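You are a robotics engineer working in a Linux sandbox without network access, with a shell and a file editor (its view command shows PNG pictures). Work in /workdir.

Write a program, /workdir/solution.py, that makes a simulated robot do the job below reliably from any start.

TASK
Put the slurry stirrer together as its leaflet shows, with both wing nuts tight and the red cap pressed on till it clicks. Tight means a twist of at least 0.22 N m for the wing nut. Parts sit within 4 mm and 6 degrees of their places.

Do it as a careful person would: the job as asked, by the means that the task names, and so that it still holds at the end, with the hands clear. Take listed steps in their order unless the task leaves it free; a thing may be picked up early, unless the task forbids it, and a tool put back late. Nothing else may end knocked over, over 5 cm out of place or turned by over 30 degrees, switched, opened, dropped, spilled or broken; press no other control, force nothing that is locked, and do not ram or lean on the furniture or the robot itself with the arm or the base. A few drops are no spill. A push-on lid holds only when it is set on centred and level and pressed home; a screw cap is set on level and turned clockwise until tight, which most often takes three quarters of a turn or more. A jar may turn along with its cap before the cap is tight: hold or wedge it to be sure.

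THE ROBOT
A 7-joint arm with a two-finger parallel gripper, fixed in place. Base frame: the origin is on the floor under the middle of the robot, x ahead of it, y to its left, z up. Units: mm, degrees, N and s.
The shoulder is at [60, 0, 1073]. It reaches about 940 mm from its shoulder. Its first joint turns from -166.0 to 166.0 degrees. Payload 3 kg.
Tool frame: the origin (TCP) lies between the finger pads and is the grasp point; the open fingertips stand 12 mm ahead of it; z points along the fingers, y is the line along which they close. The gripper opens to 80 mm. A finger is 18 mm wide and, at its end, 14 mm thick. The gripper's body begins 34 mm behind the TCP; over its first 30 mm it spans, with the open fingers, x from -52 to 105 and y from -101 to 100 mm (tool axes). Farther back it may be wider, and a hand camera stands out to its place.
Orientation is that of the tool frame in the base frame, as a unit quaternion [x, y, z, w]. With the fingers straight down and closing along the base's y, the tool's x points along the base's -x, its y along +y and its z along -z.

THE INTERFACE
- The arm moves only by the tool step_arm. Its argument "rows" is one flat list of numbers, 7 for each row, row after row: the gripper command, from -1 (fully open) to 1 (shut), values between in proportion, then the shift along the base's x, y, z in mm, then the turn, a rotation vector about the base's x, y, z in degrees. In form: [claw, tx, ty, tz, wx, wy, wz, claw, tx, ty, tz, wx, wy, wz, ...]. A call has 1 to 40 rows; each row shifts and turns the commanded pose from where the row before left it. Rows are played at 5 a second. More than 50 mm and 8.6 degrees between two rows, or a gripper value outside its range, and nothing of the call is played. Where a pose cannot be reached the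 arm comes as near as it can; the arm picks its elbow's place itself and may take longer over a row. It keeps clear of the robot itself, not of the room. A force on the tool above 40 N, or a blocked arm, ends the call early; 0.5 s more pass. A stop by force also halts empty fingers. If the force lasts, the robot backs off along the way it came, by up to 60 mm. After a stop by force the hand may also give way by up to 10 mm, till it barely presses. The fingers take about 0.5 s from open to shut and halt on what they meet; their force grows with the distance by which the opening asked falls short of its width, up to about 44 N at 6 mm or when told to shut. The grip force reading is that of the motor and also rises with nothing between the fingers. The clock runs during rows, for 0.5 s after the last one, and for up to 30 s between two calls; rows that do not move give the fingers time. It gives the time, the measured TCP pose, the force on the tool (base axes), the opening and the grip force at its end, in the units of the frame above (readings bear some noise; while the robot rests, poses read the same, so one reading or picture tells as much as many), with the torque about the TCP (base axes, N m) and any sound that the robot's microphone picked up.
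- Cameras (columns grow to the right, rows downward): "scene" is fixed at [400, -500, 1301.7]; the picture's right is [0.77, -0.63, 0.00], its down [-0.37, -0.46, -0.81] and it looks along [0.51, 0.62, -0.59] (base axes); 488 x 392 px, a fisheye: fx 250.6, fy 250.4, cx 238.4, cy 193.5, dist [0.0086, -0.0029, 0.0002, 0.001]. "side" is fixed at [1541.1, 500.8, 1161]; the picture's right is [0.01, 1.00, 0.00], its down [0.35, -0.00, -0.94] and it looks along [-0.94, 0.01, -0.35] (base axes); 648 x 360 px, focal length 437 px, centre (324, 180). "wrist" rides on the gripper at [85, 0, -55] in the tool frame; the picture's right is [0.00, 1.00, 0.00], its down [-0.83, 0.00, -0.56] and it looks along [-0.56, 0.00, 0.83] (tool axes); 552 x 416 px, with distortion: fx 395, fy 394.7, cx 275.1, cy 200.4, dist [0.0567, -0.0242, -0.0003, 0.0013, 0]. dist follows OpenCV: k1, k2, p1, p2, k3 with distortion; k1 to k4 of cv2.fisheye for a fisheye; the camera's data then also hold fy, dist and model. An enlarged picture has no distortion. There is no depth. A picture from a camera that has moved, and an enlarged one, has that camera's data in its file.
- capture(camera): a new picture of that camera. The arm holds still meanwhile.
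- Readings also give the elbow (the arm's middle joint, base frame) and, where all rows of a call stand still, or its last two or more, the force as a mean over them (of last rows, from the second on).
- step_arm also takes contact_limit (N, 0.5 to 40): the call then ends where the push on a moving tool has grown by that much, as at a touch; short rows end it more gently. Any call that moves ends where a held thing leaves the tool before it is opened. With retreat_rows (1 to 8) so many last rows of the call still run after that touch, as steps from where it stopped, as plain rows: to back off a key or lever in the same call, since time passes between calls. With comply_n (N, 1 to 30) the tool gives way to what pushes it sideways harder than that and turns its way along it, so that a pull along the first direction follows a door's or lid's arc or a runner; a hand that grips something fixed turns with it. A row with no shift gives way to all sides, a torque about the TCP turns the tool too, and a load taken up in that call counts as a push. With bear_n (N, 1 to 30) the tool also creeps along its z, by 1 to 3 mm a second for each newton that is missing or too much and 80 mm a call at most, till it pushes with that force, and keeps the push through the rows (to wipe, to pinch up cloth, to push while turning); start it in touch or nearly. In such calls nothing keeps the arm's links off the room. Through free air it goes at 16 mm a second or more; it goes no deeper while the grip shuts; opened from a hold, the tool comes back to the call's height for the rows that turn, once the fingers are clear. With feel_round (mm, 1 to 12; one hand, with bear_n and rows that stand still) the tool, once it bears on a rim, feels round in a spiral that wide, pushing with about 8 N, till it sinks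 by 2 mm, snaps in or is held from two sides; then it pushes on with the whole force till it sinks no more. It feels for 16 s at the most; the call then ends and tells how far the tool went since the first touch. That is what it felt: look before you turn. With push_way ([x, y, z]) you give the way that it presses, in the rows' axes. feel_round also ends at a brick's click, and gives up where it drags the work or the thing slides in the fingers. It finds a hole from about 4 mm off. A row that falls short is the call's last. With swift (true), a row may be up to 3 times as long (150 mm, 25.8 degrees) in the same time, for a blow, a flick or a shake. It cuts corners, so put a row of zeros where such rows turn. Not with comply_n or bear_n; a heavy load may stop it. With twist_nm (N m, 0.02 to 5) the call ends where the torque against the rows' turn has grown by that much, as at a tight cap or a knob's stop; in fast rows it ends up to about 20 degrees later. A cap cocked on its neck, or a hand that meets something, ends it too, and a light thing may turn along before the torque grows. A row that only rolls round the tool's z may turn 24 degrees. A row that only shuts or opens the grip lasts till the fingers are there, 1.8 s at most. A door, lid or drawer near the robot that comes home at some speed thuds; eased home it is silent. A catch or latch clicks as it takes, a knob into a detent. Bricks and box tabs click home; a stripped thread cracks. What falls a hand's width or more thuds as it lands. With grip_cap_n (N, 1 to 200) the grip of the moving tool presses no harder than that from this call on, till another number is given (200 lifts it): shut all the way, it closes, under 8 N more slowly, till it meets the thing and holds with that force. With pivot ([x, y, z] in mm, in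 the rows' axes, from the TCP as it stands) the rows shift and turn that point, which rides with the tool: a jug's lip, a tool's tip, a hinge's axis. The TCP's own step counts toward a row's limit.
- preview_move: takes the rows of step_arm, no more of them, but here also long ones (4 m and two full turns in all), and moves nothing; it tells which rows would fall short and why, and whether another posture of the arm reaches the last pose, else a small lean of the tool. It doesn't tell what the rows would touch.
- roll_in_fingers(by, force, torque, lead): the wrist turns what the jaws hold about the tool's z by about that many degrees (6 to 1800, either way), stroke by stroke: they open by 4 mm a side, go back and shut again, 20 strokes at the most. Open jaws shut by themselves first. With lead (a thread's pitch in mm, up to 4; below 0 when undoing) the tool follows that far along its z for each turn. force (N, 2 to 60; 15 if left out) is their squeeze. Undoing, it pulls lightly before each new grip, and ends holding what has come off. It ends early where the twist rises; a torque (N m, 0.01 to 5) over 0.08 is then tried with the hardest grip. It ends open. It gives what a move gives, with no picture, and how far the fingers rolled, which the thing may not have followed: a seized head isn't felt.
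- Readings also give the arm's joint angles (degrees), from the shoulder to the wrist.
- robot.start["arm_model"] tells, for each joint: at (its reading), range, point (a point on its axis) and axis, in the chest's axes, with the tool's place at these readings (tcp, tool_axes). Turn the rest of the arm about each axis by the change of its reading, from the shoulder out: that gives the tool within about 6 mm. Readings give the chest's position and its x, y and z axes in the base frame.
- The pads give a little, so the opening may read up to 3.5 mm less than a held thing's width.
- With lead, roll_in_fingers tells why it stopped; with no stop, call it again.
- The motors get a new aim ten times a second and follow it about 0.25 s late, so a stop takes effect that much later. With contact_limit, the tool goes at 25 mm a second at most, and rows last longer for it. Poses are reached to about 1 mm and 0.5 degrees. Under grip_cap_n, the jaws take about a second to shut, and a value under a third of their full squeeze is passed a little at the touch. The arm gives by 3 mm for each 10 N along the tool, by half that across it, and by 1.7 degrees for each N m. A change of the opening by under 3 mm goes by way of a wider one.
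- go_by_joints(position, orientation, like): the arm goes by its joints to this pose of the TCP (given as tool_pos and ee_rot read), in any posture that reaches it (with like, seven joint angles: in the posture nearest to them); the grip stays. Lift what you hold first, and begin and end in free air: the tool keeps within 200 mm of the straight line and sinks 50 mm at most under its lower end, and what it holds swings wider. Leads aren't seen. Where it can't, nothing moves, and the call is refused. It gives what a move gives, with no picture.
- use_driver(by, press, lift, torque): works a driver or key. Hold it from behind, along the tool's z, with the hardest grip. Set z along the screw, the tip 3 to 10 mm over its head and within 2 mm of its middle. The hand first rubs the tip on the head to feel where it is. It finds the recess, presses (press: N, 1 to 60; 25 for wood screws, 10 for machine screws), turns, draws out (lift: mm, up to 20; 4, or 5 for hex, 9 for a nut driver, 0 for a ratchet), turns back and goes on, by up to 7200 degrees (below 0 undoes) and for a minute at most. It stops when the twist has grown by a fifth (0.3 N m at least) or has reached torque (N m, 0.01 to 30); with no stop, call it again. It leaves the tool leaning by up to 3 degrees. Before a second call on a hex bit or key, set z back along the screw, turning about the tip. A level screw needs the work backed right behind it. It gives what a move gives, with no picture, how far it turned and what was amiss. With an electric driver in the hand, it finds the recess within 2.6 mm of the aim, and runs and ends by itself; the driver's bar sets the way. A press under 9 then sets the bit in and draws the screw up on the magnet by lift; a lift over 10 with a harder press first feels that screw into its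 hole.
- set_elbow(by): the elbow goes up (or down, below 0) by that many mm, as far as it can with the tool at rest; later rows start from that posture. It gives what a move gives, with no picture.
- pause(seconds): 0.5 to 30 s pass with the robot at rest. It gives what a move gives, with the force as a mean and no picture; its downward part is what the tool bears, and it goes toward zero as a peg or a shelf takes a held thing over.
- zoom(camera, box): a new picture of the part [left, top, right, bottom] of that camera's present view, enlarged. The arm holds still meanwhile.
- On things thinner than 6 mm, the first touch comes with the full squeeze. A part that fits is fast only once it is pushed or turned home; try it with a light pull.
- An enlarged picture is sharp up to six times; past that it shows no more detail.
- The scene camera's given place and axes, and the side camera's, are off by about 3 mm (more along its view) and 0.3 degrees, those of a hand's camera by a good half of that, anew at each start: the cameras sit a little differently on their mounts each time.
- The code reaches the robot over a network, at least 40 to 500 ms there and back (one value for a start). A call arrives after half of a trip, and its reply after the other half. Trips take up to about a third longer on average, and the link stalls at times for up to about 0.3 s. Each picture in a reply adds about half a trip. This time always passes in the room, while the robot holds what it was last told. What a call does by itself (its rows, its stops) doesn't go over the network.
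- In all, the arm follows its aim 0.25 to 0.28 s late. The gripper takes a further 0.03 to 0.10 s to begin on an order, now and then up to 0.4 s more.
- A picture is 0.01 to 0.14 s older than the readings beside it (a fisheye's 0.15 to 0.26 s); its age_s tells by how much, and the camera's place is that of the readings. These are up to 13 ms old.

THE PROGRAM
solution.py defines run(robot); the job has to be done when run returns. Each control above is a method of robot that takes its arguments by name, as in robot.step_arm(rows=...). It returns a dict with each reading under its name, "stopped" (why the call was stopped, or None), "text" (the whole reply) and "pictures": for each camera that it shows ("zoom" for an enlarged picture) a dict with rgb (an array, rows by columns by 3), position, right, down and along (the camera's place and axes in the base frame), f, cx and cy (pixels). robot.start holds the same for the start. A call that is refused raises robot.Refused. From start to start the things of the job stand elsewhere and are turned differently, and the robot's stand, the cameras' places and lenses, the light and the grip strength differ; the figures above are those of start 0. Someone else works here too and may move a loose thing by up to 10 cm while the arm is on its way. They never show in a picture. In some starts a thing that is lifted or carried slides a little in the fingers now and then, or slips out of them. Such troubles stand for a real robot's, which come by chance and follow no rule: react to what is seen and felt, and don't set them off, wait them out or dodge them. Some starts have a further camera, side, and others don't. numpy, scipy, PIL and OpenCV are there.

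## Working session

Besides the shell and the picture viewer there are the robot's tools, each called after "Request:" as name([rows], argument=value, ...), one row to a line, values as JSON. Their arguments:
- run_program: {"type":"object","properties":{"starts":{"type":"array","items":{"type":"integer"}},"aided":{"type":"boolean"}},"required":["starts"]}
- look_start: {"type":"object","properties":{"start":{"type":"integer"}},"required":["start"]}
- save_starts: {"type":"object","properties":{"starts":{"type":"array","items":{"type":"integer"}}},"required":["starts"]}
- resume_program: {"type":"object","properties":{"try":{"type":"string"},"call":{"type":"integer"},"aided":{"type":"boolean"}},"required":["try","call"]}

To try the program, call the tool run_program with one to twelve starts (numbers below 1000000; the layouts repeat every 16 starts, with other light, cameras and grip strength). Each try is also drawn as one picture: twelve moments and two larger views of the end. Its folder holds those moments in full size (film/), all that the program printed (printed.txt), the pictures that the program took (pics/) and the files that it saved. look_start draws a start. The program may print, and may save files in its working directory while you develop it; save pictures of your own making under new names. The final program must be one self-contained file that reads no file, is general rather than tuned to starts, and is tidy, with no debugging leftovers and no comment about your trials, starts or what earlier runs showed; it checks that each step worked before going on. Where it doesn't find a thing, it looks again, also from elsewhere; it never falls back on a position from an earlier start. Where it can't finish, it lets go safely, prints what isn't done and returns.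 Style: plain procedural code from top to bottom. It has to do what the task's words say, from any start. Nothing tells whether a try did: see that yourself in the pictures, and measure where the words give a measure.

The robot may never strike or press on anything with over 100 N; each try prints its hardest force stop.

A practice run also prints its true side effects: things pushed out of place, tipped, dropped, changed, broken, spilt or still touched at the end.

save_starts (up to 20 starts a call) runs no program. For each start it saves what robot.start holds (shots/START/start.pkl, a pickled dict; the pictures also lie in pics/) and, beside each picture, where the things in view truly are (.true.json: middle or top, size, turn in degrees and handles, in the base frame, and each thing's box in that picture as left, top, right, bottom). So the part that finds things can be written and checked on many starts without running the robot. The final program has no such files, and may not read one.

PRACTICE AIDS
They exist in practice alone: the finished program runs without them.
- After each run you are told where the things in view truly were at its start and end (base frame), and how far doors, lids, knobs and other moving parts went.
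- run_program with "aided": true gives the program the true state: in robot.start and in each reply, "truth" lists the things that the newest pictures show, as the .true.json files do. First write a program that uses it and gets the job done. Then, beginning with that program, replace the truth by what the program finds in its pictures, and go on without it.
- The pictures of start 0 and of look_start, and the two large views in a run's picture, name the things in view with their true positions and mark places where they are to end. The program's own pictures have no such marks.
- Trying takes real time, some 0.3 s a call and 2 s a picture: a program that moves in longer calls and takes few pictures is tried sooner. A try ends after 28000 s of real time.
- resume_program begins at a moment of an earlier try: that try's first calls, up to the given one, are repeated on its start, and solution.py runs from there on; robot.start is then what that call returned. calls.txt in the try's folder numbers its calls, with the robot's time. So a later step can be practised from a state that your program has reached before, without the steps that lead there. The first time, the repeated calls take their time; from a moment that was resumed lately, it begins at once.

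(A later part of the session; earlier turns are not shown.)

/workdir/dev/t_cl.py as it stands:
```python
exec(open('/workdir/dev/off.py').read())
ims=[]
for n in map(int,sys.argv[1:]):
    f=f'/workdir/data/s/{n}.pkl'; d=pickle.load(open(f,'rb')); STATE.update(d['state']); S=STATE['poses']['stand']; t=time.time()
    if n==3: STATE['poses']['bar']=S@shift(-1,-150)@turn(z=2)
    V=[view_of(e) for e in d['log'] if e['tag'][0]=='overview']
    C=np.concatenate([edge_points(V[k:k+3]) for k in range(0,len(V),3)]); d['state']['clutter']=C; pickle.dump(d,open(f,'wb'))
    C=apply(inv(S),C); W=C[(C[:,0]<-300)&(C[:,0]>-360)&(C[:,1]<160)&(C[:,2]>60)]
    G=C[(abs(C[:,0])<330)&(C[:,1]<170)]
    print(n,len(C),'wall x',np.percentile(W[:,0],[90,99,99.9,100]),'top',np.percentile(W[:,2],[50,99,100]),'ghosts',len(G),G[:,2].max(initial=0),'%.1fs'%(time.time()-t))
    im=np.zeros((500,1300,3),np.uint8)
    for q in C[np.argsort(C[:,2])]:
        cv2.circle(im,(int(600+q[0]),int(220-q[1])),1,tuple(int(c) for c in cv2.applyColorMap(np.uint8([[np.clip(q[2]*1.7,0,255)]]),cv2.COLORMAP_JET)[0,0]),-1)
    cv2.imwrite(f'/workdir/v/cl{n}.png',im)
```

```bash
cd /workdir; grep -v " find \| colour " runs/018_start7/out.txt | cut -c1-260; python3 dev/t_hold.py 1 "first nut" 4 7
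```

```text
  30   40 calibrated [ 0.54 -0.99 -2.9   0.    0.03 -0.14 -0.17 -0.21  3.63  0.18 -0.08  0.09] 0.56
  90  145 bowl hold 7.60 [-0.  0. 52.] cost 11.62 doubt 0 pick [ 0.  0. 90.] place [ 0.  0. 90.] at [ 0. -0. 12.] tilt 0
  95  170 bowl before the grasp [0.89 0.22 1.02 0.49 0.53 0.13] score 0.43
  97  175 bowl reached, off by [-0.1  -0.5   0.63  0.23  0.09 -0.  ]
  98  176 bowl grasp width 7.30 of 7.60 force 42.20 [-1.6, 0.6, 0.8]
 100  177 bowl in hand [-1.05  0.73  2.2  -1.57 -0.1   0.02] score 0.34
 103  187 bowl in hand [ 0.31 -0.1  -0.78  0.59 -0.   -0.41] score 0.36
 108  194    > stopped in row 5: the force on the tool changed by as much as was asked; the commanded pose now lies on the row's line, as far along as the tool got |  [-0.2, -0.5, 0.4] 7.30
 108  194 bowl insert [0. 0.] short -1.31 off [ 0.43 -0.17 -1.31  0.04  0.18  0.14] [-0.2, -0.5, 0.4]
 117  205 stand [-0.01  0.32 -0.02  0.   -0.   -0.03] score 0.65
 117  205 bowl inspected at [ 0.03 -1.29 11.35] tilt 0.25 yaw 44.87 score 0.58
 117  205 DONE bowl
 119  205 paddle hold 12 [ 0. -0. 94.] cost 7.28 doubt 0 pick [  0.   0. 181.] place [ 0.  0. 90.] at [ 0. -1. 15.] tilt 0
 123  220 paddle before the grasp [-0.29 -0.53  0.2  -0.07  0.04  0.03] score 0.62
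 125  224 paddle reached, off by [-0.12 -0.65  1.34  0.24 -0.36  0.15]
 126  225 paddle grasp width 11.40 of 12 force 41.70 [0.2, 0.9, 0.1]
 128  226 paddle in hand [-0.21  0.89 -0.51 -0.19 -0.46  0.03] score 0.60
 131  234 paddle in hand [ 0.97 -0.08 -1.01  0.05  0.57  0.06] score 0.62
 132  234 paddle base bowl [ 0.11  0.33 -0.17  0.    0.   -0.06] score 0.49
 137  243    > stopped in row 17: the force on the tool changed by as much as was asked; the commanded pose now lies on the row's line, as far along as the tool got |  [-0.5, -0.9, 1.0] 11.40
 137  243 paddle insert [0. 0.] short 1.91 off [-0.2   0.73  1.91  0.14 -0.13 -0.35] [-0.5, -0.9, 1.0]
 146  254 stand [-0.17 -0.12 -0.03  0.   -0.   -0.02] score 0.64
 146  254     bowl [-0.32  0.78  0.08  0.02 -0.12 -0.46] score 0.58
 146  254 paddle inspected at [-1.17 -0.57 15.4 ] tilt 0.14 yaw -0.24 score 0.68
 146  254 DONE paddle
 148  254 bar hold 38 [-92.   0.  14.] cost 52.90 doubt 0 pick [-11. -10. 137.] place [-11. -10. 135.] at [ 0. -0. 97.] tilt 0
 153  272 bar before the grasp [ 0.38  0.37  0.34  0.14 -0.57  0.16] score 0.63
 155  277    > stopped in row 14: the force on the tool changed by as much as was asked; the commanded pose now lies on the row's line, as far along as the tool got |  [0.1, 0.6, 0.5] 51.70
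 155  277 bar reached, off by [ 0.81  0.32  0.15  0.24 -0.17 -0.03]
 157  279 bar grasp width 37.80 of 38 force 41.70 [-0.1, 0.4, 0.2]
 159  280 bar in hand [ 1.09 -0.84 -0.17  0.49  0.01  0.21] score 0.61
 162  284 bar in hand [-0.21 -0.05 -0.5   0.02  0.55 -0.06] score 0.75
 163  284 bar base stand [ 0.1  -0.34 -0.05  0.    0.    0.05] score 0.83
 168  292    > stopped in row 14: the force on the tool changed by as much as was asked; the commanded pose now lies on the row's line, as far along as the tool got |  [0.5, -0.2, 0.4] 37.80
 168  292 bar insert [0. 0.] short -0.16 off [ 0.56  0.84 -0.16 -0.36 -0.28 -0.14] [0.5, -0.2, 0.4]
 177  305 stand [ 0.44  0.31  0.    0.   -0.    0.05] score 0.62
 177  305     bowl [-0.22  0.07  0.36  0.09 -0.12  0.16] score 0.64
 177  305     paddle [-0.4  -0.09  0.08  0.03  0.09 -0.05] score 0.56
 177  305 bar inspected at [-0.77  0.19 96.27] tilt 0.35 yaw -0.21 score 0.73
 177  305 DONE bar
 179  305 first nut hold 42 [-0. -0. 21.] cost 14.48 doubt 0 pick [ 0.  0. 76.] place [ -0.  -0. 180.] at [-102.   -0.  118.] tilt 0
 184  321 first nut before the grasp [ 0.38  0.1  -0.8   0.5  -0.67 -0.44] score 0.62
 185  325    > stopped in row 14: the force on the tool changed by as much as was asked; the commanded pose now lies on the row's line, as far along as the tool got |  [0.3, 0.2, 0.2] 55.80
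 185  325 first nut reached, off by [ 0.18 -0.34  0.26  0.   -0.23  0.6 ]
 187  328 first nut grasp width 41.30 of 42 force 41.70 [0.0, 0.3, -0.3]
 189  329 first nut in hand [-0.46  0.06  0.17 -0.11  0.51  0.44] score 0.57
 192  335 first nut in hand [ 0.17  0.02 -0.11 -0.13  0.11 -0.27] score 0.59
 193  335 first nut base stand [-0.36 -0.46  0.09  0.    0.    0.17] score 0.62
 196  339    > stopped in row 4: the force on the tool changed by as much as was asked; the commanded pose now lies on the row's line, as far along as the tool got |  [0.0, -0.4, 1.7] 41.30
 196  339 first nut insert [0. 0.] short 0.41 off [-0.23  0.37  0.41 -0.03 -0.19 -0.11] [0.0, -0.4, 1.7]
 197  340 thread push [0.0, -0.3, 3.1]
 198  345 thread turned [2.7, -1.1, 2.8] [0.01, 0.09, 0.03]
 200  348 thread pull -4.70 time_s: 347.9 | tool_pos: [410.8, 548.1, 898.9] | ee_rot: [-0.001, 1.0, -0.003, 0.0] | ft_force: [4.4, 2.1, -4.7] | mean force: [4.43, 1.55, -5.11] | ft_torque: [0.11, 0.02, 0.07] | grip_width: 41.3 | gripper_force: 42.0 | joint ang
 210  359 stand [-0.19  0.14  0.02  0.    0.    0.01] score 0.62
 210  359     bowl [-0.16 -0.21  0.3  -0.07 -0.01  0.06] score 0.63
 210  359     paddle [-0.03 -0.06  0.26  0.1  -0.17  0.02] score 0.55
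 210  359     bar [-0.05 -0.04 -0.01  0.05 -0.03  0.05] score 0.73
 210  359 first nut inspected at [-101.75   -0.82  118.06] tilt 0.18 yaw 134.75 score 0.60
 214  370 first nut before the grasp [-0.07  0.03 -0.67 -0.05  0.63  0.34] score 0.64
 215  374 first nut reached, off by [-0.19  0.16 -0.58  0.22 -0.33  0.11]
 217  378 stroke True w 41.00 [-100.73   -0.06  137.41] [3.1, -0.1, 0.4] [-0.03, -0.02, -0.05]
 221  385 stroke True w 41.20 [-100.8     0.01  136.81] [4.1, 1.4, -0.3] [0.02, 0.0, -0.03]
 225  393 stroke True w 41.00 [-101.36   -0.13  136.11] [0.5, -0.8, -0.8] [-0.02, -0.01, 0.0]
 229  400 stroke True w 41.10 [-101.29   -0.06  135.31] [3.4, 1.8, -0.8] [-0.04, 0.05, 0.02]
 233  408 stroke True w 41.30 [-101.29   -0.06  134.41] [3.7, 1.4, 0.3] [0.0, 0.06, -0.01]
 237  419 stroke False w 40.90 [-101.36   -0.13  133.71] [4.9, 1.7, 0.5] [0.14, 0.0, 0.01]
 241  430 stroke False w 40.90 [-101.5    -0.13  133.81] [-0.3, -1.0, -0.2] [0.01, -0.04, 0.01]
 245  442 stroke False w 40.90 [-101.64   -0.27  133.31] [0.4, -0.1, -0.6] [0.0, 0.02, -0.08]
 249  453 stroke False w 41.00 [-101.43   -0.06  133.31] [0.9, 0.6, 0.0] [0.01, 0.01, -0.01]
 253  460 stroke True w 41.30 [-101.64   -0.7   133.71] [-0.1, 0.8, -0.4] [-0.1, -0.02, 0.0]
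 257  471 stroke False w 41.10 [-101.57   -0.63  132.51] [0.8, 0.2, -0.5] [0.0, -0.04, 0.0]
 261  478    > stopped in row 4: the torque grew by the amount asked; the commanded pose is now the measured one |  [-0.6, 0.8, 1.4] 41.10
 261  478 stroke False w 41.10 [-101.57   -0.63  133.11] [-0.6, 0.8, 1.4] [-0.03, 0.02, 0.01]
 311  533    tighten [0.   0.06 0.1  0.13 0.13 0.15 0.2  0.19 0.22 0.18] 40.80 [0.4, 0.1, 4.4]
 315  537    > stopped in row 2: the torque grew by the amount asked; the commanded pose is now the measured one |  [-0.3, 1.4, 0.7] 41.20
 315  537 stroke False w 41.20 [-101.71   -0.06  132.91] [-0.3, 1.4, 0.7] [0.19, -0.05, -0.37]
 340  565    tighten [-0.12  0.12 -0.07 -0.07 -0.19] 38.10 [-0.9, 0.1, 4.3]
 344  570    > stopped in row 3: the held thing left the tool; the commanded pose is now the measured one |  [0.0, 3.5, 0.7] 15.60
 344  570 stroke False w 15.60 [-101.93    0.15  133.31] [0.0, 3.5, 0.7] [0.04, -0.03, -0.1]
 374  603    tighten [-0.04  0.03  0.08  0.07  0.1   0.07] 15.60 [-1.7, -0.2, 5.8]
 377  606 The first nut: the fingers lost the nut.
 386  618 stand [-0.34  1.05  0.01  0.    0.   -0.38] score 0.62
 386  618     bowl [ 0.01 -0.04  0.01 -0.04 -0.    0.1 ] score 0.64
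 386  618     paddle [-0.06 -0.13  0.09 -0.12  0.13 -0.02] score 0.56
 386  618     bar [ 0.05 -0.05 -0.1   0.04 -0.02 -0.  ] score 0.73
 386  618 first nut inspected at [-101.66   -5.86  114.97] tilt 1.99 yaw -61.54 score 0.29
 482  777 The first nut: it is nowhere to be seen.
 490  803 stand [ 0.17  0.18  0.01  0.    0.   -0.01] score 0.61
 490  803     bowl [ 0.01 -0.    0.03  0.04 -0.    0.12] score 0.64
 490  803     paddle [-0.01 -0.    0.01 -0.02  0.04  0.05] score 0.55
 490  803     bar [ 0.02  0.01 -0.02  0.02 -0.02  0.01] score 0.73
 490  803 first nut inspected at [-101.73   -5.88  115.11] tilt 1.96 yaw -61.58 score 0.28
 584  952 The first nut: it is nowhere to be seen.
 592  978 stand [-0.22 -0.24  0.    0.   -0.   -0.  ] score 0.61
 592  978     bowl [-0.04  0.05 -0.12 -0.01  0.06  0.33] score 0.65
 592  978     paddle [ 0.21 -0.03 -0.17 -0.1   0.   -0.07] score 0.57
 592  978     bar [ 0.01 -0.1   0.06 -0.11  0.08 -0.03] score 0.74
 592  978 first nut inspected at [-101.85   -0.41  110.78] tilt 0.13 yaw 119.60 score 0.60
 596  989 first nut before the grasp [-0.18 -0.01 -0.17  0.15  0.56  0.11] score 0.62
 599  995 first nut reached, off by [ 0.03  0.25  0.15  0.12 -0.16  0.15]
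 601  998    > stopped in row 2: the torque grew by the amount asked; the commanded pose is now the measured one |  [-0.8, 0.4, -0.6] 41.40
 601  998 stroke False w 41.40 [-101.95   -0.24  132.06] [-0.8, 0.4, -0.6] [0.01, -0.02, -0.08]
 636 1036    tighten [-0.07  0.11  0.18  0.17  0.23  0.26  0.2 ] 40.80 [-1.6, -0.8, 7.3]
 640 1040    > stopped in row 2: the torque grew by the amount asked; the commanded pose is now the measured one |  [-2.8, -1.0, 2.0] 40.70
 640 1040 stroke False w 40.70 [-102.59    0.39  132.86] [-2.8, -1.0, 2.0] [-0.19, 0.04, -0.28]
 660 1063    tighten [-0.1   0.03 -0.07 -0.21] 38.10 [-1.3, -1.4, 5.9]
 664 1067    > stopped in row 3: the held thing left the tool; the commanded pose is now the measured one |  [0.1, -0.7, -0.3] 15.30
 664 1067 stroke False w 15.30 [-101.95   -0.52  132.86] [0.1, -0.7, -0.3] [0.02, 0.03, -0.06]
 689 1095    tighten [-0.03  0.03  0.05  0.05  0.05] 15.30 [0.0, -1.8, 5.5]
 692 1098 The first nut: the fingers lost the nut.
 701 1110 stand [0.3  0.15 0.   0.   0.   0.34] score 0.62
 701 1110     bowl [ 0.19  0.35  0.03 -0.04 -0.1  -0.46] score 0.63
 701 1110     paddle [ 0.07  0.43  0.05  0.13 -0.12 -0.14] score 0.54
 701 1110     bar [-0.1   0.02 -0.04 -0.03 -0.04 -0.02] score 0.71
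 701 1110 first nut inspected at [-101.77   -0.34  110.64] tilt 0.32 yaw 127.01 score 0.55
 705 1121 first nut before the grasp [-0.41  0.14  0.16 -0.05  0.7   0.08] score 0.61
 707 1126 first nut reached, off by [-0.41 -0.48 -0.19 -0.41 -0.09 -0.16]
 709 1128    > stopped in row 2: the torque grew by the amount asked; the commanded pose is now the measured one |  [-0.1, -0.2, 0.4] 41.00
 709 1128 stroke False w 41.00 [-102.31   -0.75  131.51] [-0.1, -0.2, 0.4] [0.01, 0.02, -0.02]
 749 1172    tighten [-0.02  0.11  0.11  0.15  0.19  0.22  0.25  0.21] 41.20 [-0.9, 2.3, 5.7]
 753 1176    > stopped in row 2: the torque grew by the amount asked; the commanded pose is now the measured one |  [0.4, 2.6, -1.1] 40.90
 753 1176 stroke False w 40.90 [-102.31   -0.33  131.11] [0.4, 2.6, -1.1] [-0.14, 0.08, -0.3]
 773 1198    tighten [-0.11  0.09 -0.06 -0.13] 39.50 [-0.9, 3.0, 3.1]
 777 1203    > stopped in row 5: the torque grew by the amount asked; the commanded pose is now the measured one |  [-0.8, 0.0, -0.3] 15.70
 777 1203 stroke False w 15.70 [-102.45   -0.61  131.21] [-0.8, 0.0, -0.3] [-0.01, 0.0, -0.05]
 822 1253    tighten [-0.04  0.1   0.07  0.11  0.14  0.17  0.19  0.18  0.18] 16.40 [1.0, 0.2, 3.5]
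 825 1256 The first nut: the fingers lost the nut.
 834 1267 stand [-0.41 -0.27  0.01  0.    0.    0.34] score 0.61
 834 1267     bowl [ 0.02  0.49  0.06  0.02  0.12 -0.2 ] score 0.65
 834 1267     paddle [ 0.4   0.64  0.08  0.1  -0.1  -0.54] score 0.56
 834 1267     bar [ 0.01 -0.16  0.16  0.01  0.07 -0.02] score 0.74
 834 1267 first nut inspected at [-101.69   -0.73  111.02] tilt 0.41 yaw 111.15 score 0.56
 838 1278 first nut before the grasp [-0.42  0.51 -0.39  0.22  0.67  0.04] score 0.61
 840 1282 first nut reached, off by [-0.21  0.22  0.03 -0.23 -0.04 -0.09]
 842 1285    > stopped in row 2: the torque grew by the amount asked; the commanded pose is now the measured one |  [0.8, 1.2, 0.0] 41.10
 842 1285 stroke False w 41.10 [-102.43   -0.69  131.36] [0.8, 1.2, 0.0] [0.11, -0.04, -0.28]
 867 1312    tighten [-0.08  0.18  0.22  0.23  0.21] 41.10 [1.1, 2.5, 4.2]
 871 1317    > stopped in row 2: the torque grew by the amount asked; the commanded pose is now the measured one |  [-0.6, 0.1, 0.3] 40.80
 871 1317 stroke False w 40.80 [-102.15   -0.55  131.46] [-0.6, 0.1, 0.3] [-0.28, 0.19, -0.3]
 891 1339    tighten [-0.09 -0.02 -0.08 -0.13] 38.70 [0.2, 1.0, 3.8]
 895 1344    > stopped in row 5: the torque grew by the amount asked; the commanded pose is now the measured one |  [0.3, 1.1, 0.1] 15.70
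 895 1344 stroke False w 15.70 [-101.58   -0.42  131.56] [0.3, 1.1, 0.1] [0.02, 0.0, -0.04]
 935 1388    tighten [-0.01  0.06  0.07  0.1   0.18  0.15  0.18  0.19] 16.30 [-0.5, 0.5, 3.7]
 938 1391 The first nut: the fingers lost the nut.
 947 1403 stand [-0.3   1.65  0.02  0.    0.   -0.39] score 0.62
 947 1403     bowl [-0.03 -0.19  0.13 -0.03 -0.04  0.11] score 0.65
 947 1403     paddle [-0.13 -0.25  0.07 -0.07  0.14  0.09] score 0.56
 947 1403     bar [-0.11  0.08 -0.07  0.01 -0.1  -0.04] score 0.73
 947 1403 first nut inspected at [-101.61   -6.34  115.19] tilt 2.08 yaw 110.55 score 0.29
1047 1574 The first nut: it is nowhere to be seen.
1055 1606 stand [0.09 0.12 0.01 0.   0.   0.  ] score 0.62
1055 1606     bowl [ 0.13  0.06 -0.05  0.02 -0.07 -0.3 ] score 0.64
1055 1606     paddle [ 0.04  0.02 -0.03 -0.   -0.04 -0.06] score 0.55
1055 1606     bar [ 0.1   0.02 -0.07  0.   -0.05 -0.02] score 0.71
1055 1606 first nut inspected at [-101.78   -6.07  115.01] tilt 2.10 yaw 110.48 score 0.28
1149 1762 The first nut: it is nowhere to be seen.
1157 1793 stand [-0.17 -0.04  0.01  0.    0.    0.01] score 0.62
1157 1793     bowl [-0.09  0.03 -0.02  0.03  0.1   0.29] score 0.65
1157 1793     paddle [-0.03 -0.02 -0.02 -0.17  0.1   0.02] score 0.56
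1157 1793     bar [-0.02  0.02 -0.01  0.04  0.05  0.01] score 0.73
1157 1793 first nut inspected at [-101.84   -5.85  114.99] tilt 2.11 yaw -69.61 score 0.29
1251 1955 The first nut: it is nowhere to be seen.
1251 1955 Stopping: the first nut could not be dealt with.
1255 1972 Not done: first nut, second nut, crank, cap
1255 1972 {'name': 'small stirrer bowl', 'centre': [481.0, 480.0, 807.0], 'size': [154.0, 154.0, 73.0], 'yaw': -46.0, 'tilt': 0, 'foot_top_z': [771.0, 844.0]}
1255 1972 {'name': 'stirrer paddle', 'centre': [481.0, 480.0, 836.0], 'size': [106.0, 106.0, 123.0], 'yaw': 134.0, 'tilt': 0, 'foot_top_z': [775.0, 898.0]}
1255 1972 {'name': 'bridge bar', 'centre': [481.0, 479.0, 863.0], 'size': [240.0, 38.0, 14.0], 'yaw': -45.0, 'tilt': 0, 'foot_top_z': [856.0, 870.0]}
1255 1972 {'name': 'crank', 'centre': [625.0, 308.0, 782.0], 'size': [76.0, 22.0, 46.0], 'yaw': 73.0, 'tilt': 0, 'foot_top_z': [759.0, 805.0]}
1255 1972 {'name': 'wing nut', 'centre': [410.0, 551.0, 883.0], 'size': [42.0, 18.0, 26.0], 'yaw': -114.0, 'tilt': 0, 'foot_top_z': [870.0, 896.0]}
1255 1972 {'name': 'wing nut', 'centre': [159.0, 467.0, 763.0], 'size': [42.0, 18.0, 26.0], 'yaw': -165.0, 'tilt': 0, 'foot_top_z': [750.0, 776.0]}
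1255 1972 {'name': 'shaft cap', 'centre': [348.0, 283.0, 759.0], 'size': [22.0, 22.0, 18.0], 'yaw': 175.0, 'tilt': 0, 'foot_top_z': [750.0, 768.0]}
[[  -0.1     0.02   -0.99 -316.85]
 [  -0.95   -0.3     0.09 -111.41]
 [  -0.29    0.96    0.05   -1.45]
 [   0.      0.      0.      1.  ]]
-7 c30 w42 [-2.  6. 12.] att [ 25.  -3. 264.] pen -9 at [ 59.  -0. -72.] [-351. -108.   96.] fing -748 low 25 strain 0.74 seat inf
-7 c32 w42 [-2.  7. 12.] att [ 33.  -3. 264.] pen -12 at [ 69.  -0. -67.] [-350. -108.   99.] fing -748 low 17 strain 0.74 seat inf
12 c32 w42 [-2.  7. 12.] att [33. -3. 84.] pen 12 at [-53.   2. -47.] [-348. -111.   74.] fing -748 low -4 strain 0.00 seat inf
20 c30 w42 [-2.  6. 12.] att [25. -3. 84.] pen 20 at [-44.  -2. -47.] [-348. -106.   67.] fing -748 low 10 strain 0.00 seat inf
```

```bash
cd /workdir
sed -n 252,264p runs/018_start7/calls.txt | cut -c1-200; ls -la --time-style=full-iso runs/018_start7/ | cut -c30-; grep -v " find \| colour \|     \|stroke True" runs/018_start6/out.txt | sed 's/; the commanded pose.*|/|/' | cut -c1-170 | sed -n 1,66p
```

```text
252 457.9 s step_arm
253 460.2 s step_arm
254 461.3 s step_arm
255 463.5 s step_arm
256 465.1 s step_arm
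257 471.3 s step_arm
258 473.2 s step_arm
259 475.4 s step_arm
260 477.0 s step_arm
261 478.3 s step_arm
262 479.2 s step_arm
263 480.3 s pause
264 481.5 s pause

 4096 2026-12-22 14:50:27.916123333 +0000 .
 4096 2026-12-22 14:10:42.564036150 +0000 ..
24803 1970-01-01 00:00:00.000000000 +0000 calls.txt
00881 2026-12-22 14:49:25.840121064 +0000 data.pkl
 4096 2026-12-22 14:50:27.800123329 +0000 film
01554 1970-01-01 00:00:00.000000000 +0000 film.png
20923 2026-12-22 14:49:25.817776111 +0000 out.txt
28672 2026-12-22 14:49:03.519682050 +0000 pics
    0 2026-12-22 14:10:42.857266621 +0000 printed.txt
63180 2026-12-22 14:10:42.421514737 +0000 solution.py
  30   37 calibrated [-0.09 -3.67  1.37  0.01  0.01 -0.3   0.62  0.73 -2.53  0.4  -0.4   0.2 ] 0.51
  84  120 bowl hold 7.60 [-0. -0. 52.] cost 27.18 doubt 0 pick [ 14.   5. 108.] place [ 15.   4. 105.] at [ 0. -0. 12.] tilt 0
  89  143 bowl before the grasp [-1.26 -0.61  1.42  0.35  0.66  1.32] score 0.48
  91  148 bowl reached, off by [ 1.28 -0.8   1.18 -0.17 -0.04  0.13]
  92  148 bowl grasp width 7.40 of 7.60 force 35.90 [-0.8, 0.1, 0.1]
  94  150 bowl in hand [ 1.01 -0.26 -1.05  0.2   1.45  0.41] score 0.47
  97  159 bowl in hand [ 0.04  0.06  0.28 -0.05  0.13 -0.23] score 0.51
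 102  165    > stopped in row 5: the force on the tool changed by as much as was asked|  [-0.2, 0.0, 0.8] 7.40
 102  165 bowl insert [0. 0.] short 0.94 off [ 0.47  1.07  0.94  0.29 -0.21 -0.18] [-0.2, 0.0, 0.8]
 111  177 stand [ 0.24  0.13  0.    0.   -0.    0.05] score 0.67
 111  177 bowl inspected at [ 0.03  2.03 11.26] tilt 0.14 yaw 45.70 score 0.59
 111  177 DONE bowl
 113  177 paddle hold 12 [ 0. -0. 94.] cost 7.48 doubt 0 pick [ 0. -0. 87.] place [ 0.  0. 90.] at [-0.  2. 15.] tilt 0
 117  189 paddle before the grasp [-0.97 -0.32  1.38 -0.33  0.14 -0.02] score 0.64
 119  194 paddle reached, off by [ 0.3   1.6  -0.47  0.1   0.23 -0.07]
 120  195 paddle grasp width 10.90 of 12 force 36.00 [0.4, -0.7, 0.5]
 122  196 paddle in hand [ 0.38  0.24 -1.58  0.19 -0.28 -0.17] score 0.61
 125  202 paddle in hand [ 0.39 -0.02 -0.38  0.07  0.19  0.15] score 0.67
 126  202 paddle base bowl [-0.97  0.2  -0.04  0.    0.    0.2 ] score 0.55
 129  208    > stopped in row 17: the force on the tool changed by as much as was asked|  [-0.3, 0.0, 0.4] 10.90
 129  208 paddle insert [0. 0.] short 1.65 off [-0.85 -0.19  1.65  0.19 -0.37  0.05] [-0.3, 0.0, 0.4]
 138  219 stand [-0.07  0.15  0.01  0.   -0.   -0.01] score 0.68
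 138  219 paddle inspected at [-0.33  1.33 16.06] tilt 0.13 yaw 90.27 score 0.73
 138  219 DONE paddle
 140  219 bar hold 38 [90. -0. 14.] cost 50.68 doubt 0 pick [  4.  -3. 137.] place [ -0.   0. 135.] at [ 0. -0. 97.] tilt 0
 145  236 bar before the grasp [-1.91 -3.04  2.69 -1.22  1.26 -0.08] score 0.60
 147  240 bar reached, off by [ 0.07  0.14 -0.09  0.04  0.26  0.03]
 148  242 bar grasp width 37.50 of 38 force 36.60 [-0.5, 0.0, 0.1]
 150  243 bar in hand [-0.37  0.41  4.93 -0.37 -3.11 -0.18] score 0.67
 153  247 bar in hand [-0.04  0.09  0.03 -0.8   0.02 -0.07] score 0.78
 154  247 bar base stand [-0.86 -0.72  0.02  0.    0.    0.15] score 0.86
 159  254    > stopped in row 14: the force on the tool changed by as much as was asked|  [-0.1, 0.0, 0.2] 37.40
 159  254 bar insert [0. 0.] short 0.58 off [ 0.24  0.24  0.58  0.17 -0.25  0.1 ] [-0.1, 0.0, 0.2]
 168  265 stand [-0.05 -0.16  0.05  0.   -0.   -0.  ] score 0.61
 168  265 bar inspected at [-0.8   0.4  96.71] tilt 0.12 yaw 179.93 score 0.73
 168  265 DONE bar
 170  265 first nut hold 42 [ 0. -0. 21.] cost 13.14 doubt 0 pick [  0.   0. 126.] place [ -0.   0. 195.] at [-102.   -0.  118.] tilt 0
 175  281 first nut before the grasp [-1.42 -0.64  1.8  -0.29  0.11  0.15] score 0.64
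 177  286 first nut reached, off by [-0.24 -1.02  0.67 -0.17 -0.03 -0.16]
 178  287 first nut grasp width 41.10 of 42 force 35.90 [-0.1, 0.0, -1.4]
 180  288 first nut in hand [-0.37  2.03 -0.76 -1.8  -0.09  0.35] score 0.59
 183  293 first nut in hand [-0.08  0.01  0.08 -0.09  0.05 -0.07] score 0.59
 184  293 first nut base stand [-0.76 -1.69  0.07  0.    0.    0.42] score 0.57
 188  298    > stopped in row 4: the force on the tool changed by as much as was asked|  [0.9, -0.1, 1.3] 41.10
 188  298 first nut insert [0. 0.] short 0.15 off [-0.43 -0.03  0.15 -0.1   0.16 -0.09] [0.9, -0.1, 1.3]
 189  298 thread push [-0.7, -1.0, 1.9]
 190  304 thread turned [1.9, 5.9, 2.5] [0.1, -0.04, 0.0]
 192  306 thread pull -3.10 time_s: 306.4 | tool_pos: [269.1, 688.9, 899.5] | ee_rot: [-0.131, 0.991, -0.016, 0.008] | ft_force: [3.3, 3.9, -3.1] | mean force: [2.08, 4.4
 202  317 stand [-0.1  -0.79 -0.    0.    0.    0.22] score 0.62
 202  317 first nut inspected at [-102.31    0.08  117.61] tilt 0.47 yaw -29.55 score 0.57
 206  327 first nut before the grasp [-1.15 -1.79 -0.19 -0.12  0.16  0.32] score 0.64
 208  331 first nut reached, off by [-0.22 -0.78 -0.24  0.13 -0.17  0.27]
 234  381 stroke False w 41.10 [-100.8    -3.11  132.98] [0.9, 0.0, 0.2] [0.0, -0.02, -0.03]
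 238  391 stroke False w 41.50 [-100.66   -2.68  132.68] [1.4, 0.3, -0.7] [0.01, 0.01, -0.03]
 242  402 stroke False w 41.50 [-100.52   -2.68  132.18] [0.8, 0.3, -2.6] [0.0, -0.01, -0.04]
 246  414 stroke False w 41.20 [-100.8    -2.83  132.38] [0.4, -0.6, -1.7] [0.03, -0.01, -0.04]
 250  426 stroke False w 41.00 [-101.09   -3.39  133.18] [-0.1, 0.6, -1.6] [0.04, -0.01, -0.07]
 254  432    > stopped in row 4: the torque grew by the amount asked|  [0.2, 0.8, 0.1] 40.90
 254  432 stroke False w 40.90 [-100.73   -2.9   133.28] [0.2, 0.8, 0.1] [0.04, 0.04, 0.0]
 299  478    tighten [-0.01  0.06  0.08  0.14  0.12  0.15  0.23  0.17  0.15] 41.20 [0.4, 2.8, 3.4]
 303  482    > stopped in row 2: the torque grew by the amount asked|  [-0.7, 2.9, 0.1] 40.50
 303  482 stroke False w 40.50 [-101.58   -3.04  132.98] [-0.7, 2.9, 0.1] [-0.08, 0.0, -0.12]
 323  503    tighten [-0.07 -0.06 -0.09 -0.21] 37.70 [-0.4, -4.3, 8.6]
 326  507 The first nut: the fingers lost the nut.
 335  519 stand [-0.26 -1.03  0.03  0.    0.    0.19] score 0.63
 335  519 first nut inspected at [-102.26   -0.15  111.01] tilt 0.64 yaw -11.77 score 0.50
```

```bash
cd /workdir; wc -l dev/p*.py; cat dev/mk.sh; cat dev/x_run.py
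```

```text
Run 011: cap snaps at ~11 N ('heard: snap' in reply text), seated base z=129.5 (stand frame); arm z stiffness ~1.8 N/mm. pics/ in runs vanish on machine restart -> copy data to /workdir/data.
Design: obstacles from wrist stereo (SGBM), not from fixed furniture positions. Pieces: p4_arm, p5_find, p6_plan, p7_job.
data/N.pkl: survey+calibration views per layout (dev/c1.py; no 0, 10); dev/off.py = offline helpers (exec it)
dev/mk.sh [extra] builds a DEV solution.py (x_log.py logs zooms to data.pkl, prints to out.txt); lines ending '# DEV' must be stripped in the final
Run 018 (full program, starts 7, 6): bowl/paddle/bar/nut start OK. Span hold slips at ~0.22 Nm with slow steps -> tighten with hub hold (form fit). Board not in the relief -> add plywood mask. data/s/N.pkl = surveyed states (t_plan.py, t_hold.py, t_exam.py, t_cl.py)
  127 dev/p1_geom.py
   69 dev/p2_kit.py
  140 dev/p3_fit.py
  215 dev/p4_arm.py
  261 dev/p5_find.py
  121 dev/p6_plan.py
  345 dev/p7_job.py
 1278 total
#!/bin/sh
# builds solution.py for development: dev/mk.sh [extra files]
cd /workdir; cat dev/p1_geom.py dev/p2_kit.py dev/p3_fit.py dev/p4_arm.py dev/p5_find.py $(ls dev/p6_*.py dev/p7_*.py 2>/dev/null) dev/x_log.py "$@" > solution.py; python3 -c "exec(open('solution.py').read())"

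_run=run
def run(robot):
    try: _run(Logged(robot))
    finally:
        for t in STATE.get('reply',{}).get('truth') or []: print(t)
        dump()
```

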